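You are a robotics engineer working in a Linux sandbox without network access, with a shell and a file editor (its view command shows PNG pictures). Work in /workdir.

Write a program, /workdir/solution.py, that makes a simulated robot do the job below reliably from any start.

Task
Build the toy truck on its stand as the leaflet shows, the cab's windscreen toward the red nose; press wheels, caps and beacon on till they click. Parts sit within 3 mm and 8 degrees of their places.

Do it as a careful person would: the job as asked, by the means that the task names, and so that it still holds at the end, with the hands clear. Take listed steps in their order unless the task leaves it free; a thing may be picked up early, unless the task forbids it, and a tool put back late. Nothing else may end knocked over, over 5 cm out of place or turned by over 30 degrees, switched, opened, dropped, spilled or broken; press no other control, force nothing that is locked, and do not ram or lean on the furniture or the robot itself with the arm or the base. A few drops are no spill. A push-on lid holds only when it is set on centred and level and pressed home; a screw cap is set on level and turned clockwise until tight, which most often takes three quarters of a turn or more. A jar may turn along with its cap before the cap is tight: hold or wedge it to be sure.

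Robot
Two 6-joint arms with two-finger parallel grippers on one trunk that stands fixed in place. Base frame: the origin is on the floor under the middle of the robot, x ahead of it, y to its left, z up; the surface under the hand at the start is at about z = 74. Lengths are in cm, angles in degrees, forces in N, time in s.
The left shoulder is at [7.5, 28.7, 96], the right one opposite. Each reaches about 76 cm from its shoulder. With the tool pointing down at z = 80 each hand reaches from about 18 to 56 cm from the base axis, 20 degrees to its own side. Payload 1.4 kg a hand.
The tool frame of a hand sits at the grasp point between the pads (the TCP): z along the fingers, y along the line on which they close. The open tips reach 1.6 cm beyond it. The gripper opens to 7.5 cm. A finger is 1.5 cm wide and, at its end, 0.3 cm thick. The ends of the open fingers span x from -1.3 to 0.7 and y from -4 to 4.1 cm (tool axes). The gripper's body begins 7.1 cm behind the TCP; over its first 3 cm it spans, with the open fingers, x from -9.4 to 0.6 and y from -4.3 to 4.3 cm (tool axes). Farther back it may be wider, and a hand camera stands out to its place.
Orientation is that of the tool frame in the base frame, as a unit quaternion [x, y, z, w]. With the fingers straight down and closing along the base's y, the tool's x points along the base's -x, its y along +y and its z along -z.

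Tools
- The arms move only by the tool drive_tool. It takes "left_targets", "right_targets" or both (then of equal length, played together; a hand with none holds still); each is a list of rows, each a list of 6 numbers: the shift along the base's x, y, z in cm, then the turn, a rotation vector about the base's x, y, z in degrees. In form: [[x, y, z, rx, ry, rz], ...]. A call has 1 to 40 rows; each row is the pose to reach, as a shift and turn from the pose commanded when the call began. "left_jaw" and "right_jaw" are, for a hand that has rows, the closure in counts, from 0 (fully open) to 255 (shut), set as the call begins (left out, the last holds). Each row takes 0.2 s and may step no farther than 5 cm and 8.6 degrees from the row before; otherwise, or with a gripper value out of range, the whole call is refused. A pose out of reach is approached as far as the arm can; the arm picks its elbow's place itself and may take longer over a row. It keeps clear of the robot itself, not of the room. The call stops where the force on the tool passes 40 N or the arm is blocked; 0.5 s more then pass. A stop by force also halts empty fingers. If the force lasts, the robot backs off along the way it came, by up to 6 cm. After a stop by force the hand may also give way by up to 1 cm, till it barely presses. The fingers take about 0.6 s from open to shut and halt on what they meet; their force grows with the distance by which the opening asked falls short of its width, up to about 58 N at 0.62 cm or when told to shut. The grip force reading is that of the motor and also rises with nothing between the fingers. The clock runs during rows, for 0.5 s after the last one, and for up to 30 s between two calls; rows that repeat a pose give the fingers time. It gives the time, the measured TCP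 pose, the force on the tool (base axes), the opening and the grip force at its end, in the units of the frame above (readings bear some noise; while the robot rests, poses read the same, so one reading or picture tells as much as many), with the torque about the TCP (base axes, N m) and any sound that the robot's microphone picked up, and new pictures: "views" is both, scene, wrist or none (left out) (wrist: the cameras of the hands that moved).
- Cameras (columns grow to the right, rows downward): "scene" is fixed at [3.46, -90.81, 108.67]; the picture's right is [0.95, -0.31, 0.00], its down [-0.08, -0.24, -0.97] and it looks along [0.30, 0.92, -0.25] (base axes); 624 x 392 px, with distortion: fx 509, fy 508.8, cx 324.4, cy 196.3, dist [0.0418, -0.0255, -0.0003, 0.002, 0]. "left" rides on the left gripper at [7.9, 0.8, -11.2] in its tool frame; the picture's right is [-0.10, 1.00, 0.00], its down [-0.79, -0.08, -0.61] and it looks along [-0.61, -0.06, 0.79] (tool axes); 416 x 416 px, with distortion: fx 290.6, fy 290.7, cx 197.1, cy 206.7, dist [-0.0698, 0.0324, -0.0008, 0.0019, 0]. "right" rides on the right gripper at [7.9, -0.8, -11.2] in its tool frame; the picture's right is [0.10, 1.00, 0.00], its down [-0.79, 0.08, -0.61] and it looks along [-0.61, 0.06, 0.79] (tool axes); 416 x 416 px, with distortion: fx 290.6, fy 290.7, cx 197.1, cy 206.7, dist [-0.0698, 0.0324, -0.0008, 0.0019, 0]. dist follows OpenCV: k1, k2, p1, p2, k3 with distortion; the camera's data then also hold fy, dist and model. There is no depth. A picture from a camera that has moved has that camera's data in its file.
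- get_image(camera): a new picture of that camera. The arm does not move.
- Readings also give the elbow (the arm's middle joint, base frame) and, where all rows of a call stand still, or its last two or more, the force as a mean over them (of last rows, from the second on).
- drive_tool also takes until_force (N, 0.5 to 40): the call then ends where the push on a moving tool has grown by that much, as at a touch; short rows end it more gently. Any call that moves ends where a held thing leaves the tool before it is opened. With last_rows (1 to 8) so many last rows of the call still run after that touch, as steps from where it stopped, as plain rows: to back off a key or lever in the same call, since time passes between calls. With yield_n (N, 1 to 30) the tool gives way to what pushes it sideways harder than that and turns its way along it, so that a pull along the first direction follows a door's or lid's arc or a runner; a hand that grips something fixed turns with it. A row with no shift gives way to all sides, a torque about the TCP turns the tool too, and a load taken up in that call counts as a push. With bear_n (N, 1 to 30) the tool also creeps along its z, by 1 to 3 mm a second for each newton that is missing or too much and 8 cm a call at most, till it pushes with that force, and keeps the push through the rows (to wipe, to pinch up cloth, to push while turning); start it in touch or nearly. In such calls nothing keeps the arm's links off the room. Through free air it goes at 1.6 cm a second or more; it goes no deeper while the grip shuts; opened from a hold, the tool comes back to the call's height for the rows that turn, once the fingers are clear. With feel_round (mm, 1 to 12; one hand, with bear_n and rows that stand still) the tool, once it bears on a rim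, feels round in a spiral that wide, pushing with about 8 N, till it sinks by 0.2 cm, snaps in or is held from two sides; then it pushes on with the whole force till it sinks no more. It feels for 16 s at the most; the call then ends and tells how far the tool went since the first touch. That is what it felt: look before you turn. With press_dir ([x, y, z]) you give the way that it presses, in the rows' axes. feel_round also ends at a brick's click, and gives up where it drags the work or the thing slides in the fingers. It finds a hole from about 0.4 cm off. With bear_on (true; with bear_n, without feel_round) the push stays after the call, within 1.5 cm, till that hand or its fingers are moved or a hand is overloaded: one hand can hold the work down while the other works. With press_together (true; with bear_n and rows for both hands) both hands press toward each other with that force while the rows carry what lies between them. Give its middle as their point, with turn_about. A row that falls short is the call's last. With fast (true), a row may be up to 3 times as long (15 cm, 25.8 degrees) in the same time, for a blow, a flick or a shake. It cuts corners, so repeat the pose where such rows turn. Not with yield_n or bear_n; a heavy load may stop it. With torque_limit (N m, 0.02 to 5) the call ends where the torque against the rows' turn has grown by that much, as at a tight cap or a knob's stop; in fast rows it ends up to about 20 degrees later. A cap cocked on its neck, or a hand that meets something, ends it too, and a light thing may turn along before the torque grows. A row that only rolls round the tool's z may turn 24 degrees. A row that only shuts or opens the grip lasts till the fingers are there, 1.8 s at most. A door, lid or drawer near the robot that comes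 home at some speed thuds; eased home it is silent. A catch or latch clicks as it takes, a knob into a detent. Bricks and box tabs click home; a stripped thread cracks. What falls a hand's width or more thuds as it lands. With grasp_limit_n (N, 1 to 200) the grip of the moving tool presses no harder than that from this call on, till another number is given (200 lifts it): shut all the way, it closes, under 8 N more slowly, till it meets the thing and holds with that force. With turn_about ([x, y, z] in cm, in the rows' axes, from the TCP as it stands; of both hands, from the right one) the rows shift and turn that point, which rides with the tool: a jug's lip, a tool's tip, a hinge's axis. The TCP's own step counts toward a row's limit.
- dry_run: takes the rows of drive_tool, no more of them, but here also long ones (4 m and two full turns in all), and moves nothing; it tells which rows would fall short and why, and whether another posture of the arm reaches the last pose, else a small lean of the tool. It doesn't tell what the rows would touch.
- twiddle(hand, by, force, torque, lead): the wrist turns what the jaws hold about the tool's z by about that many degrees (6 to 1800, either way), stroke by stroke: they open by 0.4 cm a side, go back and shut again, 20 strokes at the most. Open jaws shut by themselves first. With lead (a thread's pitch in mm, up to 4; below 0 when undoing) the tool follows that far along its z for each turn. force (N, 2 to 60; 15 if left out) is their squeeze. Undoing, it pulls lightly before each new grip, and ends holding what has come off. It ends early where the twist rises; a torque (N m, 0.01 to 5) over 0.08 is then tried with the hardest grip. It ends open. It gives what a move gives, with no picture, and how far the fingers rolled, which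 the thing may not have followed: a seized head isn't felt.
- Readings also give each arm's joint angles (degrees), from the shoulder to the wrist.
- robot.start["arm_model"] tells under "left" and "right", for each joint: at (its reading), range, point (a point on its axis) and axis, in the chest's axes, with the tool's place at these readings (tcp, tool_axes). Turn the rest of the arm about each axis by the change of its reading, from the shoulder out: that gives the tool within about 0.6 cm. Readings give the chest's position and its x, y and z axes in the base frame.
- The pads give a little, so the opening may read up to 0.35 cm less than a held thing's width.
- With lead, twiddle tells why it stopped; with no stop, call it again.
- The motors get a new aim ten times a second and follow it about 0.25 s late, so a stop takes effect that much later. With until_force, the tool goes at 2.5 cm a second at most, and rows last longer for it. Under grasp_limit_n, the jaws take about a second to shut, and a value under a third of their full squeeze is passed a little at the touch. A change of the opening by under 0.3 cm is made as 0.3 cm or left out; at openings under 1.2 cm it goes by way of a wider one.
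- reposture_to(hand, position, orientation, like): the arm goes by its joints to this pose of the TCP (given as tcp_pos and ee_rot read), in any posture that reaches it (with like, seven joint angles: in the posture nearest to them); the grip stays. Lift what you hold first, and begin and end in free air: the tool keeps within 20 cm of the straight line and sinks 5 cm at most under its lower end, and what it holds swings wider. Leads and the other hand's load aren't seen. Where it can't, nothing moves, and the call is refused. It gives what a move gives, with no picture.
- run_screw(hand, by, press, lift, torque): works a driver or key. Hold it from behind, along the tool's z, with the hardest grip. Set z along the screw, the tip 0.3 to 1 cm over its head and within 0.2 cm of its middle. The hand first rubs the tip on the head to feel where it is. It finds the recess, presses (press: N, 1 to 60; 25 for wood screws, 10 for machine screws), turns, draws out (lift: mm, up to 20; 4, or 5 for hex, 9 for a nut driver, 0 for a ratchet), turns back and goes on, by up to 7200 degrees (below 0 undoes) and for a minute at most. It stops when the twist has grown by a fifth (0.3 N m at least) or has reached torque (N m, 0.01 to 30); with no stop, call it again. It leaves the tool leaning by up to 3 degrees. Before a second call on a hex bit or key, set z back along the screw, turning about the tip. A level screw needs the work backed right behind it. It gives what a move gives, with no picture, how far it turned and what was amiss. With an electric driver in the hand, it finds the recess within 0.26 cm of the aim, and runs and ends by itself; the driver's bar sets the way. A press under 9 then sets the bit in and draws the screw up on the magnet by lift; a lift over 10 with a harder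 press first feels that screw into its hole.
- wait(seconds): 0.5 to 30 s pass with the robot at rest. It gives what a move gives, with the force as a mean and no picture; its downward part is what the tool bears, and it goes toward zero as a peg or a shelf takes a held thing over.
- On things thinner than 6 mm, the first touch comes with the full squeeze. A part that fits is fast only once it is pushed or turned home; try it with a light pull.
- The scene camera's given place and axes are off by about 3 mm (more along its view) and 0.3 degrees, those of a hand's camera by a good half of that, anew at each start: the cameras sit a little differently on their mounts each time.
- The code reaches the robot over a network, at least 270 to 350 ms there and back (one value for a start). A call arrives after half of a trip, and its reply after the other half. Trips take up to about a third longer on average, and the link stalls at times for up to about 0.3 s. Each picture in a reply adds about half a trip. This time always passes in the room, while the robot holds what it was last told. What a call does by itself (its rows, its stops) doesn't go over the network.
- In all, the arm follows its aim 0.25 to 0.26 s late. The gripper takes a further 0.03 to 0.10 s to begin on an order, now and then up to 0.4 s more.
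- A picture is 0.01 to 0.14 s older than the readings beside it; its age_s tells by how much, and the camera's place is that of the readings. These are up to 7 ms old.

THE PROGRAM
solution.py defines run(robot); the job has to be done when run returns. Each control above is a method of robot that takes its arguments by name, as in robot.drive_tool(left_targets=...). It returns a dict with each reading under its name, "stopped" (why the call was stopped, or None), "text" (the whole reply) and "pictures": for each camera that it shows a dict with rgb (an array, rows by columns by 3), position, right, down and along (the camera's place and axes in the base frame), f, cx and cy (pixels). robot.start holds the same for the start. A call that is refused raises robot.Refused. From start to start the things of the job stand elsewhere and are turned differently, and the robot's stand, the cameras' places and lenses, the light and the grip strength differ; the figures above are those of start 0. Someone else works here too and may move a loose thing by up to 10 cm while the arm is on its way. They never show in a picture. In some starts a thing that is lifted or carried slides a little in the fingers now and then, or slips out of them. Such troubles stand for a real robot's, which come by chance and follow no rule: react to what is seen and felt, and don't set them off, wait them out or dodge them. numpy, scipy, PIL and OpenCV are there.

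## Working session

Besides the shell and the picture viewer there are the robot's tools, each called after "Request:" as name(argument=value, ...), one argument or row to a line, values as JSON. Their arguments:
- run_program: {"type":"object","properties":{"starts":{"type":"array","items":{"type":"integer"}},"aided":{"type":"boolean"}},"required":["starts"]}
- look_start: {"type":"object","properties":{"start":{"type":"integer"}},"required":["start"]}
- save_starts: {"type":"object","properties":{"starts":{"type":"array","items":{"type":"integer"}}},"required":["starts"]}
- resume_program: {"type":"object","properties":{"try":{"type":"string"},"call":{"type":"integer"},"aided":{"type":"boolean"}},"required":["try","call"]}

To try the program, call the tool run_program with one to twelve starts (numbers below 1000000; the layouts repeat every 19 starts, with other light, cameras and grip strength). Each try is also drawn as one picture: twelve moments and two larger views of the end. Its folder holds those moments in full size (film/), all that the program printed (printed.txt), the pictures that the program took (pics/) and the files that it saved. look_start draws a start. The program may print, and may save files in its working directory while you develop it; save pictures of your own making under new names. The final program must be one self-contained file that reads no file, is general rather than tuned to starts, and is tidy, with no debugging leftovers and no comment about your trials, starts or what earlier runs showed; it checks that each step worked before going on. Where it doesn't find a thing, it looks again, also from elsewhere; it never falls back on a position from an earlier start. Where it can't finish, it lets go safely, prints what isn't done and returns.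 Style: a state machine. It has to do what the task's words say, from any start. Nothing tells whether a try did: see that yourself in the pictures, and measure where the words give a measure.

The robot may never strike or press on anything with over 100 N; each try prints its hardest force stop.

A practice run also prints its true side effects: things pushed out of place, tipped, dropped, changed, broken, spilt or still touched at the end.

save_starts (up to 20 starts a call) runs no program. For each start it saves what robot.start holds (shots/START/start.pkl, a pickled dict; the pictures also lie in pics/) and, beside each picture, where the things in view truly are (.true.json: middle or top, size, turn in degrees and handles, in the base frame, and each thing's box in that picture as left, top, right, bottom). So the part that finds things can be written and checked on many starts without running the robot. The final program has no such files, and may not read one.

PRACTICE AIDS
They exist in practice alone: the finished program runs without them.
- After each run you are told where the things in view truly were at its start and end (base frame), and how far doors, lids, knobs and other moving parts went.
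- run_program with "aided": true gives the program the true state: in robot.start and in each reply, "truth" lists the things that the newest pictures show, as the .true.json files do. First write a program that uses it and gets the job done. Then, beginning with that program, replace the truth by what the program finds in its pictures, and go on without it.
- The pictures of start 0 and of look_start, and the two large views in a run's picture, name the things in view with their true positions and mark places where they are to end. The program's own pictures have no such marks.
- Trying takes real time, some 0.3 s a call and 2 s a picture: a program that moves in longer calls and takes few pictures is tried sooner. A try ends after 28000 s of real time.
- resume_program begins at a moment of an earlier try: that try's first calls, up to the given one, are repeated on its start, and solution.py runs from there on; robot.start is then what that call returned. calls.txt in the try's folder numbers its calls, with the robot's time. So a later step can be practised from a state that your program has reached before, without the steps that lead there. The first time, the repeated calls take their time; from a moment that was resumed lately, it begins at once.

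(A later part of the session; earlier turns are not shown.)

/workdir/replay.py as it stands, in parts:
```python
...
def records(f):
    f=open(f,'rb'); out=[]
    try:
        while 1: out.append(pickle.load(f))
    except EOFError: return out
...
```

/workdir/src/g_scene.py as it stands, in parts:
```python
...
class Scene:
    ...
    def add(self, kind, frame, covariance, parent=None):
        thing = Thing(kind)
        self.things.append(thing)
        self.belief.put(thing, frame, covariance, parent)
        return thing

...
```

```bash
cd /workdir; cat src/g_scene.py
```

```text
# ---------------------------------------------------------------- what lies where

DECK_LEVEL = 76.5
ON_STAND = pose((0, 0, CHASSIS_LEVEL - MAT_LEVEL))
MAT_CELLS = np.array([(x, y, 0) for x in np.arange(-33, 33.1) for y in np.arange(-18.5, 9.6)])
ON_RESTS = pose((0, -14, DECK_LEVEL - MAT_LEVEL))


def camera_pose(picture):
    left, _, right = np.linalg.svd(np.array([picture['right'], picture['down'], picture['along']], float).T)
    return pose(picture['position'], left @ right)


def read_pose(reading, hand):
    return pose(reading[hand + '_tcp_pos'], Rotation.from_quat(reading[hand + '_ee_rot']).as_matrix())


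class Thing:
    """One part in the room. It is sure once close pictures agree on it, and fitted once it is on the truck."""

    def __init__(self, kind):
        self.kind, self.shape = kind, kind.shape
        self.sightings = self.misses = self.troubles = self.carries = 0
        self.quality = 0.0
        self.sure = self.fitted = self.ends_known = False

    def __repr__(self):
        return self.kind.name


class Scene:
    """Follows the arms and all things through the pictures of the hand cameras."""

    GOOD = 0.4

    def __init__(self, start):
        self.belief = Belief()
        self.things, self.lenses, self.mounts, self.openings = [], {}, {}, {}
        self.hints, self.cover = [], np.full(len(MAT_CELLS), 0.6)
        self.chassis = self.stand = self.mat = self.leaflet = None
        self.read(start)
        for hand in SIDES:
            picture = start['pictures'][hand]
            self.lenses[hand] = Lens(picture)
            self.mounts[hand] = inverse(read_pose(start, hand)) @ camera_pose(picture)
            self.belief.put((hand, 'camera'), self.mounts[hand],
                            spread([0.15, 0.15, 0.25], 0.2, self.mounts[hand][:3, :3]), hand)

    def read(self, reading):
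        for hand, side in SIDES.items():
            self.belief.read_joints(hand, arm_joints(side, read_pose(reading, hand)))
            self.openings[hand] = reading[hand + '_grip_width']

    def frame(self, key):
        return self.belief.frame(key)

    def holder(self, thing):
        parent = self.belief.parents[thing]
        return parent if parent in SIDES else None

    def of_kind(self, kind):
        return [thing for thing in self.things if thing.kind is kind]

    def add(self, kind, frame, covariance, parent=None):
        thing = Thing(kind)
        self.things.append(thing)
        self.belief.put(thing, frame, covariance, parent)
        return thing

    def hint(self, kind, point):
        """Notes a place where a part of this kind may be."""
        if all(other is not kind or np.linalg.norm(point - place) > 2.5 for other, place in self.hints):
            self.hints.append((kind, point))

    def forget(self, thing):
        self.hint(thing.kind, self.frame(thing)[:3, 3])
        for other in self.things:
            if self.belief.parents[other] is thing:
                self.belief.hand_over(other, None)
        self.things.remove(thing)
        self.belief.drop(thing)

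    def blockers(self, hand, without=None):
        """What may stand between this hand's camera and a thing."""
        result = [(PLATFORM, np.eye(4))] + [(thing.shape, self.frame(thing)) for thing in self.things if thing is not without]
        for other, side in SIDES.items():
            opening = round(self.openings[other], 1)
            if other != hand:
                result.append((hand_shape(side, opening), self.frame(other)))
            elif without != hand:
                result.append((finger_shape(opening), self.frame(hand)))
        return result

    def observe(self, hand, picture):
        """Takes in a picture: corrects the camera's pose and the poses of the things in it."""
        tool = camera_pose(picture) @ inverse(self.mounts[hand])
        self.belief.read_joints(hand, arm_joints(SIDES[hand], tool))
        view = View(self.lenses[hand], picture, self.frame((hand, 'camera')))
        view.hand, view.fits = hand, {}
        view.anchored = bool(self.mat) and self.anchor(view)
        for thing in sorted(self.things, key=lambda thing: (not thing.sure, thing is not self.chassis, -thing.shape.radius)):
            if not (thing is self.mat and view.anchored):
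                self.track(view, thing)
                if not view.anchored and thing in view.fits and view.fits[thing].taken:
                    view.anchored = self.anchor(view)
        for thing in [thing for thing in self.things if not thing.fitted and not self.holder(thing)]:
            if thing.misses > (2 if thing.sure else min(thing.sightings, 2) - 1):
                self.forget(thing)
        if view.anchored:
            self.note_cover(view)
        return view

    def note_cover(self, view):
        """Keeps track of where the mat was last seen bare."""
        points = apply(self.frame(self.mat), MAT_CELLS)
        index = np.flatnonzero(unit(view.camera[:3, 3] - points)[:, 2] > 0.45)
        index = index[view.sees(points[index], self.blockers(view.hand, self.mat))]
        if len(index):
            self.cover[index] += 0.5 * ((sample(view.bare, view.project(points[index])[None])[0] < 0.3) - self.cover[index])

    def anchor(self, view):
        """Places the camera by the mat's grid, unless one line might be taken for the next. Tells whether it did."""
        guess, camera, eye = self.frame(self.mat), (view.hand, 'camera'), view.camera[:3, 3]
        others = self.blockers(view.hand, self.mat)
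        lines = Lines(view, GRID, guess, 0, others)
        if len(lines.points) < 8:
            return False
        middle = apply(guess, lines.points.mean(axis=0))
        slide = (np.eye(3) - np.outer(middle - eye, EZ) / (middle - eye)[2]) @ carry(middle - guess[:3, 3])[:3]
        doubt, lever = self.belief.doubt(self.mat, camera), carry(guess[:3, 3] - eye)
        leeway = 1.45 - 2.5 * np.sqrt(np.linalg.eigvalsh(slide @ doubt @ slide.T).max())
        fits = [Fit(GRID, guess, doubt + lever @ spread(0.1, 0.5) @ lever.T, [view], others, (3, 1.5, 0.8, 0.5), guess @ pose(shift))
                for shift in (np.zeros(3), lines.nearest_shift(guess)) if np.abs(shift).max() < leeway]
        fit = max(fits, key=lambda fit: fit.support, default=None)
        if not fit or fit.support < 4 or Lines(view, GRID, fit.frame, 0, others).contrast() < 2:
            return False
        change, floor = twist_between(guess, fit.frame), lever @ spread(0.012, 0.04) @ lever.T
        if change @ np.linalg.solve(doubt + fit.covariance + floor, change) > 40:
            self.belief.loosen_arm(view.hand)
        self.accept(view, self.mat, fit, floor)
        return True

    def track(self, view, thing):
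        guess = self.frame(thing)
        if not self.in_sight(view, guess, thing.shape):
            return
        if thing not in (self.stand, self.mat):
            self.belief.loosen(thing, spread(0.005, 0.05))
        others = self.blockers(view.hand, thing)
        doubt = self.belief.doubt(thing, (view.hand, 'camera'))
        fit = self.search(view, thing.shape, guess, doubt, others)
        if thing is self.chassis and fit.expected > 60 and (fit.surprise > 20 or fit.quality < 0.45):
            wider = self.search(view, thing.shape, guess, doubt + spread(0.25, 1.5), others)
            if wider.quality > max(self.GOOD, fit.quality + 0.08 * (fit.surprise < 20)) - 0.01:
                fit = wider
                self.jostle()
                if not view.anchored:
                    self.belief.loosen_arm(view.hand)
        view.fits[thing] = fit
        fit.taken = max(fit.quality, fit.match - 0.2) > self.GOOD and fit.support > 6 and fit.surprise < 40
        if fit.taken:
            self.accept(view, thing, fit)
        elif fit.expected > 14:
            thing.misses += 1

    def jostle(self, share=1.0):
        """Allows for the chassis to have moved within the play of its stand."""
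        self.belief.loosen(self.chassis, share ** 2 * spread([0.06, 0.06, 0.01], [0.3, 0.1, 1.2]))

    @staticmethod
    def in_sight(view, frame, shape):
        middle = apply(frame, shape.middle)
        depth = (middle - view.camera[:3, 3]) @ view.camera[:3, 2]
        if shape.radius > 20:
            return True
        if not 3 < depth < 30 + 8 * shape.radius:
            return False
        pixel, reach = view.project(middle), view.lens.f * shape.radius / depth
        return (pixel > -reach).all() and (pixel < np.array(view.lens.size) + reach).all()

    @staticmethod
    def search(view, shape, guess, doubt, others):
        """Fits a shape, searching as widely as the doubt about it asks."""
        distance = np.linalg.norm(apply(guess, shape.middle) - view.camera[:3, 3])
        across = view.camera[:3, :2]
        blur = np.sqrt(np.trace(across.T @ doubt[:3, :3] @ across) / 2) * view.lens.f / distance
        doubt = doubt + spread(0.01, 0.05)
        starts = [guess]
        if blur > 1.5:
            edges = Edges(view, shape, guess, 0, others)
            if len(edges.points):
                shifts = edges.best_shifts(min(3 * blur + 2, 60), 3 if blur > 5 else 1)
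                eye = view.camera[:3, 3]
                middle = edges.pixels.mean(axis=0)
                starts = [about(eye, swing(view.rays(middle), view.rays(middle + shift))) @ guess for shift in shifts]
        widths = (6, 4, 2.5, 1.5, 0.9) if blur > 5 else (3, 1.5, 0.9)
        fits = [Fit(shape, guess, doubt, [view], others, widths, start) for start in starts]
        return max(fits, key=lambda fit: fit.support)

    def accept(self, view, key, fit, floor=None):
        """Puts a fit into the filter, trusting it no further than a floor, or than shapes and lenses allow."""
        if floor is None:
            offset = fit.frame[:3, 3] - view.camera[:3, 3]
            floor = spread(np.array([0.0008, 0.0008, 0.003]) * np.linalg.norm(offset), 0.15, swing(EZ, unit(offset)))
            floor += spread(0.15, 0.3) * (key is self.mat or key is self.leaflet)
        damping = np.linalg.inv(np.eye(6) + fit.information @ floor)
        self.belief.absorb(key, (view.hand, 'camera'), view.camera, fit.frame, damping @ fit.information,
                           damping @ fit.pull, alone=key is self.leaflet or fit.quality < 0.5)
        view.camera = self.frame((view.hand, 'camera'))
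        if key not in SIDES:
            key.sightings, key.misses, key.quality = key.sightings + 1, 0, fit.quality

    def check_fingers(self, view):
        """Learns how the camera sits on its hand from where it shows the fingertips."""
        shape = finger_shape(round(self.openings[view.hand], 2))
        doubt = self.belief.doubt(view.hand, (view.hand, 'camera'))
        fit = Fit(shape, self.frame(view.hand), doubt, [view], widths=(6, 3, 1.5, 0.9))
        if fit.quality > 0.5:
            self.accept(view, view.hand, fit)
        return fit

    def blobs(self, view, colour, others):
        """Middle and area of each patch of a colour that no known thing accounts for."""
        mask = (view.share(colour) > 0.5).astype(np.uint8) * view.lens.inside
        for shape, frame in others:
            silhouette(view, shape, frame, mask, 0, rim=5)
        mask = cv2.morphologyEx(mask, cv2.MORPH_CLOSE, np.ones((3, 3), np.uint8))
        mask = cv2.morphologyEx(mask, cv2.MORPH_OPEN, np.ones((3, 3), np.uint8))
        _, _, stats, middles = cv2.connectedComponentsWithStats(mask)
        return [(middle, area) for middle, area in zip(middles[1:], stats[1:, cv2.CC_STAT_AREA]) if area > 15]

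    def find_chassis(self, view):
        """Finds the chassis on its stand in a picture from above."""
        others = self.blockers(view.hand)
        blobs = sorted(self.blobs(view, 'red', others), key=lambda blob: -blob[1])[:12]
        wood = cv2.blur(view.share('wood'), (5, 5))
        grid = np.array([[x, y, 0] for x in np.linspace(-9, 7, 12) for y in np.linspace(-3.5, 3.5, 6)])
        ring = np.array([[x, y, -2] for x in np.linspace(-9, 9, 12) for y in (-6.5, 6.5)])
        rated = []
        for pixel, _ in blobs:
            nose = view.on_level(pixel, CHASSIS_LEVEL)
            for yaw in np.arange(0, 360, 6) * DEG:
                for across in (-3.3, 0, 3.3):
                    frame = flat_pose(*nose, yaw) @ pose((-8.5, across, 0))
                    inside, around = (view.project(apply(frame, points))[None] for points in (grid, ring))
                    rated.append((sample(wood, inside).mean() * sample(view.share('mat'), around).mean(), frame))
        fits = []
        for _, guess in sorted(rated, key=lambda item: -item[0])[:4]:
            fits.append(self.search(view, CHASSIS.shape, guess, spread([1, 1, 2], 4), others))
        best = max(fits, key=lambda fit: fit.support, default=None)
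        if best is None or best.quality < 0.33 or best.expected < 90:
            return False
        level = flat_pose(*best.frame[:2, 3], MAT_LEVEL, yaw_of(best.frame))
        self.mat = self.add(MAT, level, spread([10, 10, 0.001], [0.001, 0.001, 20]))
        self.stand = self.add(STAND, ON_STAND, spread(0.02, 0.05), self.mat)
        self.chassis = self.add(CHASSIS, ON_STAND, spread([0.05, 0.05, 0.015], [0.1, 0.05, 0.5]), self.mat)
        for thing in self.things:
            thing.fitted = thing.sure = True
        doubt = self.belief.doubt(self.chassis, (view.hand, 'camera'))
        self.accept(view, self.chassis, Fit(CHASSIS.shape, level @ ON_STAND, doubt, [view], others, (1.5, 0.9), best.frame))
        self.anchor(view)
        return True

    def find_leaflet(self, view):
        """Looks for the leaflet behind the mat; till it is found, a wide one is assumed."""
        others, mat = self.blockers(view.hand), self.frame(self.mat)
        doubt = spread([2, 2, 0.2], [1, 1, 4], mat[:3, :3])
        fits = [Fit(LEAFLET.shape, mat @ flat_pose(x, y, TABLE_LEVEL - MAT_LEVEL, 0), doubt, [view], others,
                    (12, 8, 4, 2, 1)) for x in np.arange(-10, 11, 2) for y in (13.5, 16)]
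        fits = [fit for fit in fits if fit.quality > 0.65 and fit.support > 25 and fit.surprise < 12
                and np.linalg.eigvalsh(fit.covariance[:2, :2]).max() < 0.5 ** 2]
        if fits:
            best = max(fits, key=lambda fit: fit.support)
            self.leaflet = self.add(LEAFLET, best.frame, spread([0.7, 0.7, 0.2], [1.5, 1.5, 1.5]))
            self.leaflet.fitted = True

    def off_mat(self, points):
        """How far points lie outside the mat's outline; negative within it."""
        local = apply(inverse(self.frame(self.mat)), points)[..., :2]
        return np.maximum(np.array(MAT_BOX[::2]) - local, local - np.array(MAT_BOX[1::2])).max(axis=-1)

    def resting_guesses(self, view, kind, pixel):
        """The poses in which a part could rest so that its colour shows at this pixel."""
        edge = self.off_mat(view.on_level(pixel, MAT_LEVEL + 0.5))
        levels = [level for level, fits in ((MAT_LEVEL, edge < 1), (TABLE_LEVEL, edge > -1)) if fits]
        for level in [DECK_LEVEL - 0.4] if kind is DECK else levels:
            for rest, height, yaws in kind.rests:
                for yaw in yaws:
                    rotation = turn(EZ, yaw) @ rest
                    anchor = rotation @ kind.anchor + (0.8 * height * EZ if kind.colour == 'bright' else 0)
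                    yield pose(view.on_level(pixel, level + height + anchor[2]) - anchor, rotation)

    def identify(self, view, kind, pixel, others, loose=False, tries=5):
        """Fits of a part to the patch of its colour at this pixel, the likeliest first."""
        point, patch = view.on_level(pixel, MAT_LEVEL + 1), Patch(view, kind, pixel, others)
        guesses = sorted(self.resting_guesses(view, kind, pixel), key=patch.overlap, reverse=True)
        loose = loose or abs(self.off_mat(point)) < kind.shape.radius + 0.5
        own = spread([1, 1, 0.5], [15, 15, 15]) if loose else spread([1, 1, 0.05], [1.5, 1.5, 15])
        lever = carry(point - self.frame(self.mat)[:3, 3])
        doubt = own + lever @ self.belief.doubt(self.mat, (view.hand, 'camera')) @ lever.T
        fits = []
        for guess in guesses[:tries]:
            if patch.overlap(guess) > 0.3:
                fit = Fit(kind.shape, guess, doubt, [view], others, (5, 3, 1.5, 0.9))
                fit.guess, fit.own, fit.loose, fit.overlap = guess, own, loose, patch.overlap(fit.frame)
                fit.merit = fit.quality + fit.overlap - 0.01 * fit.surprise
                fits.append(fit)
        return sorted(fits, key=lambda fit: -fit.merit)

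    def intrudes(self, shape, frame, things):
        """Those of the things that a shape at this pose would be well inside of."""
        points = apply(frame, shape.cloud)
        return [thing for thing in things if thing is not self.mat and np.mean(
            thing.shape.distance(apply(inverse(self.frame(thing)), points)) < (-0.4 if thing.fitted else 0)) > 0.1]

    def discover(self, view, kinds, keen=False):
        """Adds the parts of these kinds that the view shows and that are not yet known; if keen, in odd poses too."""
        for kind in kinds:
            others = self.blockers(view.hand)
            masks = [item for item in others if item[0] is not MAT.shape]
            for pixel, area in self.blobs(view, kind.colour, masks):
                point = view.on_level(pixel, MAT_LEVEL + 1)
                distance = np.linalg.norm(point - view.camera[:3, 3])
                size = area * (distance / view.lens.f) ** 2
                if distance > 42 or self.off_mat(point) > 25 or not kind.sizes[0] < size < kind.sizes[1]:
                    continue
                fits = self.identify(view, kind, pixel, others)[:1]
                if keen:
                    fits += self.identify(view, kind, pixel, others, loose=True)[:1]
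                fit = next((fit for fit in fits if self.convincing(view, kind, fit, others)
                            and not self.intrudes(kind.shape, fit.frame, self.things)), None)
                if fit:
                    thing = self.add(kind, fit.guess, fit.own)
                    self.adopt(view, thing, fit)
                    for other in [other for other in self.things if not other.sure and other.shape.radius < kind.shape.radius]:
                        if self.intrudes(other.shape, self.frame(other), [thing]):
                            self.forget(other)
                    others = self.blockers(view.hand)
                elif fits and fits[0].merit > 0.8 and not keen:
                    self.hint(kind, fits[0].frame[:3, 3])

    @staticmethod
    def convincing(view, kind, fit, others):
        shown = view.sees(apply(fit.frame, kind.shape.cloud), [item for item in others if item[0] is not MAT.shape]).mean()
        return (fit.quality > 0.5 and fit.overlap > 0.6 and fit.support > 6 and fit.surprise < 25
                and shown > (0.6 if kind is DECK else 0.8))

    def adopt(self, view, thing, fit):
        """Begins a thing's estimate anew from a fit."""
        self.belief.put(thing, fit.guess, fit.own)
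        thing.sure = thing.ends_known = False
        fit.taken, view.fits[thing] = True, fit
        self.accept(view, thing, fit)

    def review(self, view, thing):
        """Weighs the tracked pose of a loose part against fresh fits. Tells whether it stood."""
        kind, tracked = thing.kind, view.fits.get(thing)
        others, pixel = self.blockers(view.hand, thing), view.project(apply(self.frame(thing), kind.anchor))
        fits = self.identify(view, kind, pixel, others) + self.identify(view, kind, pixel, others, loose=True, tries=2)
        fresh = max(fits, key=lambda fit: fit.merit - 0.06 * fit.loose, default=None)
        if tracked and tracked.taken and (not fresh or thing.kind.apart(fresh.frame, tracked.frame) < 0.35
                                          or tracked.quality + Patch(view, kind, pixel, others).overlap(tracked.frame) > fresh.merit - 0.07):
            return True
        if fresh and self.convincing(view, kind, fresh, others):
            self.adopt(view, thing, fresh)
        return False

    def relocate(self, view, thing, doubt):
        """Seeks a thing that may have moved by about this much (base axes), and moves it if it is clearly elsewhere."""
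        guess, others, tracked = self.frame(thing), self.blockers(view.hand, thing), view.fits.get(thing)
        twists = np.random.default_rng(0).multivariate_normal(np.zeros(6), doubt, 16) * (np.arange(16) > 0)[:, None]
        wide = doubt + self.belief.doubt(thing, (view.hand, 'camera'))
        fits = [Fit(thing.shape, guess, wide, [view], others, (6, 3, 1.5, 0.9), twisted(guess, twist)) for twist in twists]
        fit = max(fits, key=lambda fit: fit.support * (fit.match + fit.quality) * np.exp(-0.01 * fit.surprise))
        before = tracked.quality + tracked.match if tracked and tracked.surprise < 12 else 0.7
        fit.taken = fit.quality + fit.match > max(before + 0.22, 1.1) and fit.support > 6 and fit.surprise < 25
        if fit.taken:
            axes = np.kron(np.eye(2), self.frame(self.belief.parents[thing])[:3, :3])
            self.belief.loosen(thing, axes.T @ doubt @ axes)
            self.accept(view, thing, fit)
            view.fits[thing] = fit
        return fit.taken

    def check_ends(self, view, thing):
        """Looks for the hole in the end of a round part that faces the camera, and turns the estimate over if need be."""
        frame, reach = self.frame(thing), thing.shape.half[2]
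        facing = unit(view.camera[:3, 3] - frame[:3, 3]) @ frame[:3, 2]
        spots = [np.c_[circle(radius, count=10), np.full(10, np.sign(facing) * reach)] for radius in (0.08, 0.5)]
        points = apply(frame, np.concatenate(spots))
        if abs(facing) < 0.4 or not view.sees(points, self.blockers(view.hand, thing)).all():
            return
        light = sample(view.smooth, view.project(points)[None])[0].max(axis=1)
        if (np.median(light[:10]) < 0.72 * np.median(light[10:])) == (facing > 0):
            self.belief.values[thing] = self.belief.values[thing] @ pose(rotation=turn(EX, np.pi))
        thing.ends_known = True

    def grasp(self, hand, thing, axis):
        """The fingers have shut on a part: that centres it and turns this axis of it across them."""
        self.belief.hand_over(thing, hand)
        held = self.belief.values[thing]
        axis = unit(held[1, :3] * [1, 1, 0]) if thing.kind.spun else axis
        held = pose(held[:3, 3] * [1, 0, 1], swing(held[:3, :3] @ axis, EY) @ held[:3, :3])
        self.belief.values[thing] = held
        self.belief.loosen(thing, spread([0.06, 1, 0.04], [20, 2, 20]))
        self.belief.absorb(thing, hand, np.eye(4), held, np.diag([0, 0.02 ** -2, 0, (0.5 * DEG) ** -2, 0, (0.5 * DEG) ** -2]),
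                           np.zeros(6), alone=True)
```

```bash
cd /workdir; grep -v '^  #[0-9]* [lr] ' runs/016_start1/notes.txt | cut -c1-170 | tail -n 75; cat nn.sh tab.py show.py ck.py
```

```text
  I sits wheel #321 off [-0.02  0.01  0.18] ang 0.5 F [ 6. -0. -2.] w 4.75 left hand out of reach, approached as far as the arm can: row 3 (row 3: the arm would meet the 
squeeze @321 wheel left
  SETBACK @322 squeeze: the left hand was held up on its way
recover @322 wheel left
choose @323 wheel left
check @323 wheel left
  I sits wheel #323 off [-0.02  0.01  0.18] ang 0.5 F [ 5.  0. -1.] w 4.75 left hand out of reach, approached as far as the arm can: row 2 (row 2: the arm would meet the 
squeeze @323 wheel left
  SETBACK @324 squeeze: the left hand was held up on its way
recover @324 wheel left
choose @325 wheel left
check @325 wheel left
  I sits wheel #325 off [-0.02  0.01  0.18] ang 0.5 F [-3. -0.  1.] w 4.75 left hand out of reach, approached as far as the arm can: row 2 (row 2: the arm would meet the 
squeeze @325 wheel left
  SETBACK @326 squeeze: the left hand was held up on its way
recover @326 wheel left
choose @327 wheel left
check @327 wheel left
  I sits wheel #327 off [-0.02  0.01  0.18] ang 0.5 F [-2. -0.  1.] w 4.75 left hand out of reach, approached as far as the arm can: row 2 (row 2: the arm would meet the 
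squeeze @327 wheel left
  SETBACK @328 squeeze: the left hand was held up on its way
recover @328 wheel left
choose @329 wheel left
check @329 wheel left
  I sits wheel #329 off [-0.02  0.01  0.18] ang 0.5 F [-2. -1.  1.] w 4.75 left hand out of reach, approached as far as the arm can: row 2 (row 2: the arm would meet the 
squeeze @329 wheel left
  SETBACK @330 squeeze: the left hand was held up on its way
recover @330 wheel left
choose @331 wheel left
check @331 wheel left
  I sits wheel #331 off [-0.02  0.01  0.18] ang 0.5 F [-2. -1.  1.] w 4.75 left hand out of reach, approached as far as the arm can: row 2 (row 2: the arm would meet the 
squeeze @331 wheel left
  SETBACK @332 squeeze: the left hand was held up on its way
recover @332 wheel left
choose @333 wheel left
check @333 wheel left
  I sits wheel #333 off [-0.02  0.01  0.18] ang 0.5 F [-0.  0.  0.] w 4.75 left hand out of reach, approached as far as the arm can: row 2 (row 2: the arm would meet the 
squeeze @333 wheel left
  SETBACK @334 squeeze: the left hand was held up on its way
recover @334 wheel left
choose @335 wheel left
check @335 wheel left
  I sits wheel #335 off [-0.02  0.01  0.18] ang 0.5 F [-0. -1.  0.] w 4.75 left hand out of reach, approached as far as the arm can: row 2 (row 2: the arm would meet the 
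squeeze @335 wheel left
  SETBACK @336 squeeze: the left hand was held up on its way
recover @336 wheel left
choose @337 wheel left
check @337 wheel left
  I sits wheel #337 off [-0.02  0.01  0.18] ang 0.5 F [-1.  0.  1.] w 4.75 left hand out of reach, approached as far as the arm can: row 2 (row 2: the arm would meet the 
squeeze @337 wheel left
  SETBACK @338 squeeze: the left hand was held up on its way
recover @338 wheel left
choose @339 wheel left
check @339 wheel left
  I sits wheel #339 off [-0.02  0.01  0.18] ang 0.5 F [-0.  0.  0.] w 4.75 left hand out of reach, approached as far as the arm can: row 2 (row 2: the arm would meet the 
squeeze @339 wheel left
  SETBACK @340 squeeze: the left hand was held up on its way
recover @340 wheel left
choose @341 wheel left
check @341 wheel left
  I sits wheel #341 off [-0.02  0.01  0.18] ang 0.5 F [-1.  0.  0.] w 4.75 left hand out of reach, approached as far as the arm can: row 2 (row 2: the arm would meet the 
squeeze @341 wheel left
  SETBACK @342 squeeze: the left hand was held up on its way
recover @342 wheel left
choose @343 wheel left
finish @343 wheel left
  SETBACK @344 finish: the left hand was held up on its way
recover @344 wheel left
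choose @345 wheel left
finish @345 wheel left
  SETBACK @346 finish: the left hand was held up on its way
recover @346 wheel left
choose @347 wheel left
finish @347 wheel left
  SETBACK @348 finish: the left hand was held up on its way
#!/bin/bash
# nn.sh run from to [width]
awk -v a=$2 -v b=$3 '{ if (match($0,/[#@][0-9]+/)) n=substr($0,RSTART+1,RLENGTH-1)+0; if (n>=a && n<=b) print }' runs/$1/notes.txt | grep -vE '^(choose|release|plan|recover|bring|insert|check|pick) @' | grep -vE "${5:-^  #[0-9]+ [lr] }" | sed -E 's/ +/ /g; s/\[ /[/g; s/ \]/]/g' | cut -c1-${4:-170}
import sys,re,glob
import numpy as np
def nums(s): return [float(x) for x in re.findall(r'-?\d+\.?\d*',s)]
kinds=sys.argv[1].split(',')
for d in sorted(sum([glob.glob('runs/'+p+'*') for p in sys.argv[2:]],[])):
    cur=None; rows=[]
    for l in open(d+'/notes.txt'):
        if l.startswith('  move'):
            w=l.split(); v=re.findall(r'\[(.*?)\]',l); cur=dict(k=w[1],h=w[2][0],w=w[4],z=nums(v[1]),z0=nums(v[0]),to=nums(v[3]),seat='seat' in l,p=[],ev=[],n=None,last=None); rows.append(cur)
        elif cur is None: continue
        elif l.startswith('pick') : cur['n']=int(nums(l)[0])
        elif l.startswith('  I mouth'): cur['p'].append([nums(re.findall(r'\[(.*?)\]',l)[0]),None])
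        elif l.startswith('  I   adv') and cur['p'] and cur['p'][-1][1] is None: cur['p'][-1][1]=nums(re.findall(r'\[(.*?)\]',l)[0])
        elif 'SETBACK' in l: cur['ev'].append(' '.join(l.split()[1:3])+' '+' '.join(l.split()[-3:]))
        elif 'snap' in l: cur['ev'].append('snap')
        elif l.startswith('  I sits'): cur['ev'].append('sits%.2f/%s'%(nums(re.findall(r'\[(.*?)\]',l)[0])[2],re.sub(r'\s+',',',l.split('ang')[1].split('F')[0].strip()) if cur['k'] in('wheel','spacer','cap','beacon') else ''))
    for r in rows:
        if (r['k'] in kinds or kinds==['all']) and (r['seat'] or r['ev']):
            f=lambda v:'%.2f,%.2f'%tuple(v[:2]); p=r['p']
            print(d[5:8]+'_'+d.split('start')[1],'@%s'%r['n'],r['k'][:3],r['h'],r['w'],'z%.1f,%.1f'%tuple(r['z'][:2]),'to%.0f,%.0f'%tuple(r['to'][:2]) if r['seat'] else 'rest','pecks',len(p),' '.join('%s>%s|%.2f'%(f(a),f(b),b[2]) for a,b in (p[:1]+p[1:][-1:]) if b),'; '.join(r['ev'][:4]))
# usage: show.py run cols scale crop n1 n2 ... [run2 n..]   (n = call number; suffix l/r picks the hand; prefix + draws the estimate)
from replay import *
a=sys.argv; cols=int(a[2]); scale=float(a[3]); crop=None if a[4]=='-' else [int(x) for x in a[4].split(',')]
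KINDS={k.name:k for k in [CHASSIS,STAND,MAT,LEAFLET]+LOOSE_KINDS}
ims=[]
for x in [a[1]]+a[5:]:
    if 'start' in x:
        d='runs/'+x; log=records(d+'/log.pkl'); seen=records(d+'/seen.pkl') if os.path.exists(d+'/seen.pkl') else []
        first=int(open(d+'/first.txt').read()) if os.path.exists(d+'/first.txt') else 0; continue
    over=x[0]=='+'; x=x.lstrip('+'); h={'l':'left','r':'right'}.get(x[-1]); n=int(x.rstrip('lr'))
    while not log[n-first][2]['pictures']: n+=1
    pics=log[n-first][2]['pictures']; h=h or list(pics)[0]; p=dict(pics[h]); p['rgb']=cv2.imdecode(p['rgb'],1)
    s=[s for s in seen if s[0]==n and s[1]==h]; L=Lens(p)
    if s: L.casts=list(s[-1][3])
    v=View(L,p,s[-1][2] if s else np.eye(4))
    items=[(KINDS[k].shape,f) for k,f,_ in s[-1][6] if k not in('mat','leaflet')] if over and s else []
    ims.append(draw(v,items,scale,crop,others=[(finger_shape(round(s[-1][5],1)),s[-1][4])] if items else (),text='%s #%d %s'%(d[-7:],n,h)))
sheet(ims,'v/a.png',cols,1)
from replay import *
import re
exec(open('/workdir/rec.py').read())
def note(*a): print(*a)
ROBOT[0]=type('R',(),{'n':0})()
def ck(run,n): return restore('/workdir/runs/'+run,n,None)
_LOGS={}
def getview(run,n,hand=None):
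    d='runs/'+run
    if d not in _LOGS: _LOGS[d]=records(d+'/log.pkl'),records(d+'/seen.pkl'),int(open(d+'/first.txt').read()) if os.path.exists(d+'/first.txt') else 0
    log,seen,first=_LOGS[d]
    while not log[n-first][2]['pictures']: n+=1
    pics=log[n-first][2]['pictures']; h=hand or list(pics)[0]; p=dict(pics[h]); p['rgb']=cv2.imdecode(p['rgb'],1)
    s=[s for s in seen if s[0]==n and s[1]==h][-1]; L=Lens(p); L.casts=list(s[3]); v=View(L,p,s[2]); v.hand=h; v.n=n
    v.tool=s[4]; v.opening=s[5]; v.things=[(KINDS[k],f) for k,f,_ in s[6]]; v.reading=log[n-first][2]
    return v
def held(v,kind): return min((t for t in v.things if t[0] is kind),key=lambda t:np.linalg.norm(t[1][:3,3]-v.tool[:3,3]))
def blk(v,t): return [(k.shape,f) for k,f in v.things if f is not t[1]]+[(finger_shape(round(v.opening,1)),v.tool)]
```

```bash
cd /workdir; export OMP_NUM_THREADS=1 OPENBLAS_NUM_THREADS=1; python3 tab.py all 016_start1; grep -n 'SETBACK' runs/016_start1/notes.txt | head -12; cat > t36.py <<'E'
from replay import *
import sys
log=records('runs/016_start1/log.pkl')
seen=set()
for i,(n,kw,r) in enumerate(log):
    if 'out of reach' in r['text']:
        l=[l for l in r['text'].split('\n') if 'out of reach' in l]
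        if len(seen)<7: print(i,l,r['left_joint angles'],r['right_joint angles'],r['left_tcp_pos'],len(kw.get('left_targets',[])))
        seen.add(i)
print(sorted(seen))
E
python3 t36.py; cat replay.py
```

```text
016_1 @51 mot r 1.86 z0.0,-0.0 to46,-10 pecks 1 -0.02,0.06>0.03,0.00|0.07 sits0.04/
016_1 @83 mot r 1.86 z0.0,0.1 to46,-19 pecks 1 -0.04,0.00>-0.03,-0.02|0.13 sits-0.06/
016_1 @110 mot r 1.86 z0.0,-0.0 to52,-19 pecks 6 0.01,0.03>0.02,-0.00|0.43 -0.03,0.04>-0.05,-0.06|0.48 @147 insert: not go in
016_1 @153 mot r 1.86 z-0.0,-0.3 to52,-19 pecks 1 0.03,-0.05>-0.05,0.07|0.17 sits-0.12/
016_1 @212 mot r 1.86 z-0.0,0.2 to52,-10 pecks 1 0.02,0.03>0.01,-0.00|0.25 sits-0.02/
016_1 @242 whe r 4.2 z0.1,-0.0 to54,-21 pecks 1 0.02,-0.06>-0.02,0.04|0.52 sits0.18/0.7; snap; sits-0.01/3.0
016_1 @280 whe r 4.2 z0.2,-0.0 to44,-8 pecks 1 -0.01,-0.00>0.00,0.07|0.39 sits0.19/1.2; snap; sits0.11/2.6
016_1 @304 whe l 4.2 z0.6,0.0 to44,-21 pecks 1 -0.02,0.00>-0.00,0.11|0.44 sits0.18/0.5; @320 squeeze: on its way; sits0.18/0.5; @322 squeeze: on its way
23:  SETBACK @23 survey: the left hand was held up on its way
194:  SETBACK @147 insert: the motor does not go in
450:  SETBACK @320 squeeze: the left hand was held up on its way
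456:  SETBACK @322 squeeze: the left hand was held up on its way
462:  SETBACK @324 squeeze: the left hand was held up on its way
468:  SETBACK @326 squeeze: the left hand was held up on its way
474:  SETBACK @328 squeeze: the left hand was held up on its way
480:  SETBACK @330 squeeze: the left hand was held up on its way
486:  SETBACK @332 squeeze: the left hand was held up on its way
492:  SETBACK @334 squeeze: the left hand was held up on its way
498:  SETBACK @336 squeeze: the left hand was held up on its way
504:  SETBACK @338 squeeze: the left hand was held up on its way
23 ['left hand out of reach, approached as far as the arm can: row 13 (row 13: the arm would meet the other arm; short by 1.2 cm and 6.0 degrees)'] [60.4, 56.0, 0.0, 39.5, 70.1, 95.9, 52.1] [-0.1, 0.1, 0.0, 95.0, 74.8, 90.4, -0.5] [30.3, -16.3, 90.15] 15
320 ['left hand out of reach, approached as far as the arm can: row 1 (row 1: the arm would meet the other arm; short by 3.3 cm and 7.0 degrees)'] [67.5, 73.4, 0.0, 35.4, 50.5, 122.8, -115.6] [-0.1, 0.1, 0.0, 94.7, 75.0, 89.8, -0.2] [40.72, -21.66, 84.02] 22
321 ['left hand out of reach, approached as far as the arm can: row 3 (row 3: the arm would meet the other arm; short by 0.9 cm and 0.0 degrees)'] [67.5, 73.3, 0.0, 35.5, 50.5, 122.8, -115.6] [-0.1, 0.1, 0.0, 94.7, 75.0, 89.8, -0.2] [40.72, -21.64, 84.05] 6
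322 ['left hand out of reach, approached as far as the arm can: row 1 (row 1: the arm would meet the other arm; short by 3.3 cm and 7.0 degrees)'] [67.5, 73.3, 0.0, 35.5, 50.5, 122.8, -115.6] [-0.1, 0.1, 0.0, 94.7, 75.0, 89.8, -0.2] [40.72, -21.63, 84.05] 22
323 ['left hand out of reach, approached as far as the arm can: row 2 (row 2: the arm would meet the other arm; short by 0.3 cm and 0.0 degrees)'] [67.5, 73.3, 0.0, 35.5, 50.5, 122.8, -115.6] [-0.1, 0.1, 0.0, 94.7, 75.0, 89.8, -0.2] [40.73, -21.63, 84.06] 6
324 ['left hand out of reach, approached as far as the arm can: row 1 (row 1: the arm would meet the other arm; short by 3.2 cm and 7.0 degrees)'] [67.5, 73.3, 0.0, 35.5, 50.5, 122.8, -115.6] [-0.1, 0.1, 0.0, 94.7, 75.0, 89.8, -0.2] [40.73, -21.63, 84.06] 22
325 ['left hand out of reach, approached as far as the arm can: row 2 (row 2: the arm would meet the other arm; short by 0.3 cm and 0.0 degrees)'] [67.5, 73.3, 0.0, 35.1, 50.7, 122.8, -115.6] [-0.1, 0.1, 0.0, 94.7, 75.0, 89.8, -0.1] [40.73, -21.7, 84.25] 6
[23, 320, 321, 322, 323, 324, 325, 326, 327, 328, 329, 330, 331, 332, 333, 334, 335, 336, 337, 338, 339, 340, 341, 342, 343, 344, 345, 346, 347, 348]
from dev import *
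def records(f):
    f=open(f,'rb'); out=[]
    try:
        while 1: out.append(pickle.load(f))
    except EOFError: return out
def loadlog(d,pics=True):
    log=records(d+'/log.pkl')
    if len(log)==1: log=log[0]
    for n,kw,r in log:
        for p in r['pictures'].values():
            if pics: p['rgb']=cv2.imdecode(p['rgb'],1)
    return log
def brief(v): return ' '.join('%s:%.2f/%d/%.0f'%(str(k)[:3],x.quality,x.support,x.surprise) for k,x in v.fits.items() if x.expected>8)
NAMES={'drive motor':'motor','bottle cap wheel':'wheel','spacer':'spacer','post cap':'cap','truck cab':'cab','battery pack':'battery','truck deck':'deck','beacon':'beacon'}
def truth(s):
    out={}
    for f in glob.glob(f'/workdir/shots/{s%19}/pics/*.true.json'):
        for t in json.load(open(f))['things']:
            if t['name'] in NAMES: out[(NAMES[t['name']],tuple(t['centre']))]=t
    return [(k[0],np.array(k[1]),t) for k,t in out.items()]
def tile(v,t,frame,text,S=150):
    c=v.project(apply(frame,t.shape.middle)); r=max(16,1.5*v.lens.f*t.shape.radius/np.linalg.norm(frame[:3,3]-v.camera[:3,3]))
    sc=S/(2*r); M=np.array([[sc,0,S/2-sc*c[0]],[0,sc,S/2-sc*c[1]]])
    im=cv2.warpAffine(v.rgb.clip(0,255).astype(np.uint8)[:,:,::-1].copy(),M,(S,S),flags=cv2.INTER_CUBIC)
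    e=Edges(v,t.shape,frame,0)
    if len(e.points):
        for p in e.pixels: cv2.circle(im,tuple(np.round((p*sc+M[:,2])*16).astype(int)),6,(255,0,255),-1,cv2.LINE_AA,4)
    for k,l in enumerate(text.split('|')): cv2.putText(im,l,(2,10+k*(S-14)),0,.36,(0,255,255),1)
    return im
```

```bash
cd /workdir; cat src/e_arm.py; sed -n 1,200p src/c_parts.py
```

```text
# ---------------------------------------------------------------- the arms

SIDES = {'left': 1, 'right': -1}
SHOULDER = np.array([6.0, 30.0, 96.0])
SHOULDER_OUT, UPPER_ARM, FOREARM, ELBOW_OUT, WRIST_LINK = 2.0, 26.4, 24.5, 6.0, 7.41
WRIST_TO_TCP = np.array([4.4, 0.0, 16.62])
JOINT_RANGE = np.array([[-148, 173], [-88, 118], [24, 175], [-88, 88], [2, 178], [-118, 118]]) * DEG


def axis_turns(axis, angles):
    """Rotations about one of the three axes, for any number of angles."""
    angles = np.asarray(angles, float)
    result = np.zeros(angles.shape + (3, 3))
    i, j = (axis + 1) % 3, (axis + 2) % 3
    result[..., axis, axis] = 1
    result[..., i, i] = result[..., j, j] = np.cos(angles)
    result[..., j, i] = np.sin(angles)
    result[..., i, j] = -result[..., j, i]
    return result


def arm_chain(side, joints):
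    """For joint angles (..., 6): a point on each joint's axis, the axes, and the tool's pose."""
    joints = np.asarray(joints, float)
    links = [(SHOULDER * [1, side, 1], 2, -side, 0), ([SHOULDER_OUT, 0, 0], 1, 1, 0), ([0, 0, UPPER_ARM], 1, 1, 0),
             ([-ELBOW_OUT, 0, FOREARM], 1, 1, 0), ([0, 0, WRIST_LINK], 0, -side, np.pi / 2), ([0, 0, 0], 2, -side, 0)]
    place, rotation = np.zeros(joints.shape[:-1] + (3,)), np.eye(3)
    points, axes = [], []
    for index, (offset, axis, sense, zero) in enumerate(links):
        place = place + rotation @ np.asarray(offset, float)
        rotation = rotation @ axis_turns(axis, sense * (joints[..., index] - zero))
        points.append(place)
        axes.append(sense * rotation[..., axis])
    tool = np.zeros(joints.shape[:-1] + (4, 4))
    tool[..., :3, :3], tool[..., :3, 3], tool[..., 3, 3] = rotation, place + rotation @ WRIST_TO_TCP, 1
    return np.stack(points, axis=-2), np.stack(axes, axis=-2), tool


def arm_joints(side, tools):
    """Joint angles for tool poses (..., 4, 4); not a number where the arm is too short."""
    rotation = tools[..., :3, :3]
    wrist = tools[..., :3, 3] - rotation @ WRIST_TO_TCP - SHOULDER * [1, side, 1]
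    heading = np.arctan2(wrist[..., 1], wrist[..., 0])
    local = axis_turns(2, -heading) @ rotation
    pitch = np.arctan2(local[..., 0, 2], local[..., 2, 2]) % (2 * np.pi)
    local = axis_turns(1, -pitch) @ local
    out = np.hypot(wrist[..., 0], wrist[..., 1]) - SHOULDER_OUT - WRIST_LINK * np.sin(pitch)
    up = wrist[..., 2] - WRIST_LINK * np.cos(pitch)
    lower = np.hypot(FOREARM, ELBOW_OUT)
    cosine = (out ** 2 + up ** 2 - UPPER_ARM ** 2 - lower ** 2) / (2 * UPPER_ARM * lower)
    bend = np.arccos(np.where(np.abs(cosine) <= 1, cosine, np.nan))
    shoulder = np.arctan2(out, up) - np.arctan2(lower * np.sin(bend), UPPER_ARM + lower * np.cos(bend))
    elbow = bend + np.arctan2(ELBOW_OUT, FOREARM)
    return np.stack([-side * heading, shoulder, elbow, pitch - shoulder - elbow,
                     np.pi / 2 - side * np.arctan2(-local[..., 1, 2], local[..., 2, 2]),
                     -side * np.arctan2(-local[..., 0, 1], local[..., 0, 0])], axis=-1)


def joint_room(joints):
    """How far joint angles are from their nearest limit; negative beyond it or out of reach.

    A nearly straight elbow turns far for little way, so there 6 degrees stand for each cm of reach that is left.
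    """
    room = np.minimum(joints - JOINT_RANGE[:, 0], JOINT_RANGE[:, 1] - joints).min(axis=-1)
    straight = np.arctan2(ELBOW_OUT, FOREARM)
    left = (UPPER_ARM + FOREARM) * (np.cos((JOINT_RANGE[2, 0] - straight) / 2) - np.cos((joints[..., 2] - straight) / 2))
    return np.nan_to_num(np.minimum(room, 6 * DEG * left), nan=-1.0)


def joint_loads(side, joints):
    """The arm's own weight as a torque (N m) on each joint."""
    points, axes, tool = arm_chain(side, joints)
    loads = np.zeros(np.shape(joints))
    centres = [(points[..., k, :] + points[..., k + 1, :]) / 2 for k in (1, 2, 3)]
    centres += [tool[..., :3, 3] + tool[..., :3, :3] @ [-4.4, 0, back] for back in (-15, -8)]
    for link, (mass, centre) in enumerate(zip((1.3, 1.0, 0.45, 0.4, 0.7), centres), start=2):
        arms = centre[..., None, :] - points[..., :link, :]
        loads[..., :link] += 0.0981 * mass * (np.cross(arms, -EZ) * axes[..., :link, :]).sum(axis=-1)
    return loads

# ---------------------------------------------------------------- the kit

TABLE_LEVEL, MAT_LEVEL, CHASSIS_LEVEL = 74.0, 75.1, 77.1
CORNERS = [(1, 1), (1, -1), (-1, 1), (-1, -1)]
POST_X, POST_Y, POST_HEIGHT = 8.4, 1.9, 3.5
AXLE_X = 2.06
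MAT_BOX = (-33.85, 33.85, -19.45, 10.45)
ALONG_X = pose(rotation=axes_from(EZ, EX))
ALONG_Y = pose(rotation=axes_from(EX, EY))


def face(position, normal):
    """A frame on an upright face: x runs level along it, y up and z out."""
    return pose(position, axes_from(EZ, normal))


def chassis_shape():
    """x points to the nose, and the origin is on the plate's top."""
    solids = [box(-9.3, 9.3, -3.9, 3.9, -0.4, 0, 'wood')]
    for sx, sy in CORNERS:
        solids += fence(sx * 0.7, sx * 7.6, sy * 1.4, sy * 3.9, 0.2, 0.6, 'wood')
        solids.append(cylinder(0.24, 0, POST_HEIGHT, 'wood', sx * POST_X, sy * POST_Y, count=12))
    marks = [patch(rectangle(7.7, 9.3, *across), 0, 'red', 'any') for across in ((-3.9, -2.7), (-1.1, 1.1), (2.7, 3.9))]
    return Shape(solids, marks, step=0.25)


def stand_shape():
    """The rail and the blocks between which the chassis lies loose, in its frame."""
    floor = MAT_LEVEL - CHASSIS_LEVEL
    solids = [box(-10.2, 10.2, -2.15, 2.15, floor, -0.4, 'wood')]
    for side in (1, -1):
        solids += [box(-1.6, 1.6, side * 4.0, side * 4.8, floor, 0, 'wood'),
                   box(side * 9.4, side * 10.2, -1.2, 1.2, -0.4, 0, 'wood')]
    return Shape(solids, step=0.25)


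def mat_shape():
    """The mat, in the axes of the chassis that stands on it, with the origin on its top."""
    return Shape([], [patch(rectangle(*MAT_BOX), 0, 'mat', 'any')], step=1.0,
                 plain=[box(*MAT_BOX, TABLE_LEVEL - MAT_LEVEL, -0.02, 'wood')])


class Grid:
    """The lines that are printed on the mat, as stretches from one crossing to the next."""

    def __init__(self):
        across = [(x, y - 4.5, 0, 0, 1, 0) for x in range(-32, 33, 2) for y in range(-12, 13, 2)]
        along = [(x, y - 4.5, 0, 1, 0, 0) for x in range(-31, 32, 2) for y in range(-13, 14, 2)]
        self.points, self.tangents = np.hsplit(np.array(across + along, float), 2)
        self.spots = self.points[:, None] + np.linspace(-0.8, 0.8, 17)[:, None] * self.tangents[:, None]


def leaflet_shape():
    """The leaflet on its easel, in the chassis's axes, with the origin at the middle of its foot."""
    lean = pose(rotation=turn(EX, 60 * DEG))
    outline = rectangle(-22, 22, 0, 30.5)
    return Shape([], [patch(outline, 0, 'white', 'any', lean)], step=1.0,
                 plain=[Solid(outline, -3, -0.02, 'white', frame=lean)])


def motor_shape():
    """x points to the gearbox end and z along the axle."""
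    can = circle(1.0, count=28)
    can[:, 1] = can[:, 1].clip(-0.72, 0.72)
    can = can[np.sort(ConvexHull(can).vertices)]
    solids = [box(-0.55, 3.15, -1.1, 1.1, -0.93, 0.93, 'yellow'),
              Solid(can, -2.75, -0.55, 'grey', smooth=True, frame=ALONG_X),
              Solid(can, -3.15, -2.75, 'black', smooth=True, frame=ALONG_X),
              cylinder(0.44, 0.93, 1.33, 'any', AXLE_X, count=12),
              cylinder(0.26, 1.33, 2.25, 'any', AXLE_X, count=12)]
    return Shape(solids, step=0.15)


def wheel_shape():
    """z points out of the closed face."""
    hole = patch(circle(0.28, count=16), 0, 'any', 'red', pose((0, 0, -0.78), turn(EX, np.pi)))
    return Shape([cylinder(2.1, -0.52, 0.52, 'black', count=48), cylinder(2.03, 0.52, 0.78, 'red', count=48),
                  cylinder(2.03, -0.78, -0.52, 'red', count=48)], [hole], creases=False)


def sleeve_shape(colour, radius, length, hole, through):
    """A spacer, cap or beacon: the hole is at the end toward -z."""
    below = pose((0, 0, -length / 2), turn(EX, np.pi))
    marks = [patch(circle(hole, count=12), 0, 'any', colour, below)]
    if through:
        marks.append(patch(circle(hole, count=12), length / 2, 'any', colour))
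    return Shape([cylinder(radius, -length / 2, length / 2, colour)], marks, step=0.12)


def cab_shape():
    """x points out of the windscreen, and the origin is in the middle of the box."""
    marks = [patch(rectangle(-1.9, 1.9, 0.1, 1.55), 0, 'any', 'orange', face((2.0, 0, 0), EX))]
    for side in (1, -1):
        marks.append(patch(rectangle(-side * 0.1, -side * 1.6, 0.2, 1.4), 0, 'any', 'orange',
                           face((0, side * 2.3, 0), side * EY)))
    return Shape([box(-2.0, 2.0, -2.3, 2.3, -1.8, 1.8, 'orange'), cylinder(0.24, 1.8, 2.55, 'any', count=12)], marks)


def battery_shape():
    return Shape([box(low, high, -1.3, 1.3, -0.8, 0.8, colour)
                  for low, high, colour in ((-2.3, -0.73, 'black'), (-0.73, 0.73, 'white'), (0.73, 2.3, 'black'))])


def deck_shape():
    """x points to the cab's frame, and the origin is on the plate's top."""
    solids = ([box(-9.3, 9.3, -2.8, 2.8, -0.4, 0, 'white')] + fence(2.3, 6.9, -2.6, 2.6, 0.2, 0.5, 'orange')
              + fence(-6.2, -1.0, -1.6, 1.6, 0.2, 0.5, 'wood'))
    marks = [patch(circle(0.28, sx * POST_X, sy * POST_Y, 12), 0, 'any', 'white') for sx, sy in CORNERS]
    return Shape(solids, marks, step=0.25)


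class Kind:
    """A sort of part: its shape, the colour it is found by, and the ways it can rest on a level."""

    def __init__(self, name, count, shape, colour, rests, sizes=None, anchor=(0, 0, 0), spun=False, period=360):
        self.name, self.count, self.shape, self.colour = name, count, shape, colour
        self.sizes, self.anchor, self.spun, self.period = sizes, np.array(anchor, float), spun, period
        self.rests = []
        for rotation in rests:
            upright = spun and abs(rotation[2, 2]) > 0.99
            yaws = [0.0] if upright else np.arange(0, period, 20) * DEG
            self.rests.append((rotation, -(shape.corners @ rotation[2]).min(), yaws))

    def __repr__(self):
        return self.name

    def apart(self, frame, other):
        """How far two poses are from taking up the same room."""
        if self.spun:
            return (np.linalg.norm(frame[:3, 3] - other[:3, 3])
                    + self.shape.radius * np.linalg.norm(np.cross(frame[:3, 2], other[:3, 2])))
        twists = [twist_between(frame @ flat_pose(0, 0, 0, angle * DEG), other) for angle in range(0, 360, self.period)]
        return min(np.linalg.norm(twist[:3]) + self.shape.radius * np.linalg.norm(twist[3:]) / 2 for twist in twists)


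def rolled(*degrees):
    return [turn(EX, angle * DEG) for angle in degrees]


def pitched(*degrees):
    return [turn(EY, angle * DEG) for angle in degrees]


GRID = Grid()
CHASSIS = Kind('chassis', 1, chassis_shape(), 'wood', [])
STAND = Kind('stand', 1, stand_shape(), 'wood', [])
MAT = Kind('mat', 1, mat_shape(), 'mat', [])
LEAFLET = Kind('leaflet', 1, leaflet_shape(), 'white', [])
DECK = Kind('deck', 1, deck_shape(), 'orange', rolled(0), (1.5, 16), anchor=(4.6, 0, 0.3))
MOTOR = Kind('motor', 4, motor_shape(), 'yellow', rolled(0, 90, -90, 140, -140) + pitched(90, -90), (2, 22), anchor=(1.3, 0, 0))
WHEEL = Kind('wheel', 4, wheel_shape(), 'red', rolled(0, 90), (2, 26), spun=True)
SPACER = Kind('spacer', 4, sleeve_shape('blue', 0.65, 2.3, 0.27, True), 'blue', rolled(0, 90), (0.6, 6), spun=True, period=180)
CAP = Kind('cap', 4, sleeve_shape('white', 0.65, 1.4, 0.25, False), 'bright', rolled(0, 90), (0.5, 4.5), spun=True)
BEACON = Kind('beacon', 1, sleeve_shape('green', 0.8, 1.8, 0.25, False), 'green', rolled(0, 90), (0.8, 7), spun=True)
CAB = Kind('cab', 1, cab_shape(), 'orange', rolled(0, 90, -90) + pitched(90, -90), (7, 45))
BATTERY = Kind('battery', 1, battery_shape(), 'bright', rolled(0, 90), (1.5, 9), period=180)
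LOOSE_KINDS = [DECK, MOTOR, WHEEL, CAB, SPACER, BEACON, CAP, BATTERY]
HOLLOW = [WHEEL, CAP, BEACON]

# ---------------------------------------------------------------- the robot's own parts

PLATFORM = Shape([], plain=[box(-30, 16.8, -45, 45, 79, 86.3, 'black'), box(-12, 8, -9, 9, 79, 170, 'black')])
FINGER_OUTLINES = [([(0.56, 1.6), (-0.64, 1.6), (-2.78, -1.2), (0.6, -1.2)], 0.27, 0.75),
                   ([(0.6, -1.2), (-2.9, -1.2), (-6.2, -4.0), (0.6, -4.0)], 0.75, 1.75),
                   ([(0.6, -4.0), (-6.2, -4.0), (-9.4, -5.1), (-9.4, -7.1), (0.6, -7.1)], 2.4, 2.4)]


def finger_solids(side, opening):
    """The sections of one finger in the tool frame, from its tip back."""
    frame = pose((0, side * (opening / 2 + 0.03), 0), np.column_stack([EX, -side * EZ, side * EY]))
    solids = []
    for outline, thin, thick in FINGER_OUTLINES:
        outline = np.array(outline)[::-side]
        heights = np.interp(outline[:, 1], [outline[:, 1].min(), outline[:, 1].max()], [thick, thin])
        solids.append(Solid(outline * [1, -side], 0, heights, 'black', frame=frame))
    return solids


@lru_cache(maxsize=200)
def finger_shape(opening):
    """Both fingers and the gripper's body, as the hand's own camera sees them."""
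    left, right = finger_solids(1, opening), finger_solids(-1, opening)
    return Shape([left[0], right[0]], plain=left[1:] + right[1:] + [box(-9.4, 0.8, -6.4, 6.4, -10, -5.6, 'black')],
                 creases=False)


@lru_cache(maxsize=200)
def hand_shape(side, opening):
    """The room that a hand takes up, with its wrist and camera, and with some to spare far from the tips."""
    camera = pose((7.9, 0.78 * side, -11.3), axes_from([-0.79, -0.08 * side, -0.61], [-0.61, -0.06 * side, 0.79]))
    reach = opening / 2 + 2.7
    body = [box(-9.7, 0.8, -reach, reach, -7.1, -4.9, 'black'), box(-9.4, 0.8, -5.0, 5.0, -8.6, -7.1, 'black'),
            box(-9.0, -1.0, -3.4, 3.4, -11.4, -8.6, 'black'), cylinder(3.2, -19.5, -11.4, 'black', -4.4, count=8),
            box(-2.0, 8.0, -1.2, 1.2, -13.0, -11.4, 'black'), box(-1.3, 1.3, -1.3, 1.3, -2.5, 0.3, 'black', frame=camera)]
    return Shape(finger_solids(1, opening) + finger_solids(-1, opening) + body, step=0.45)
```

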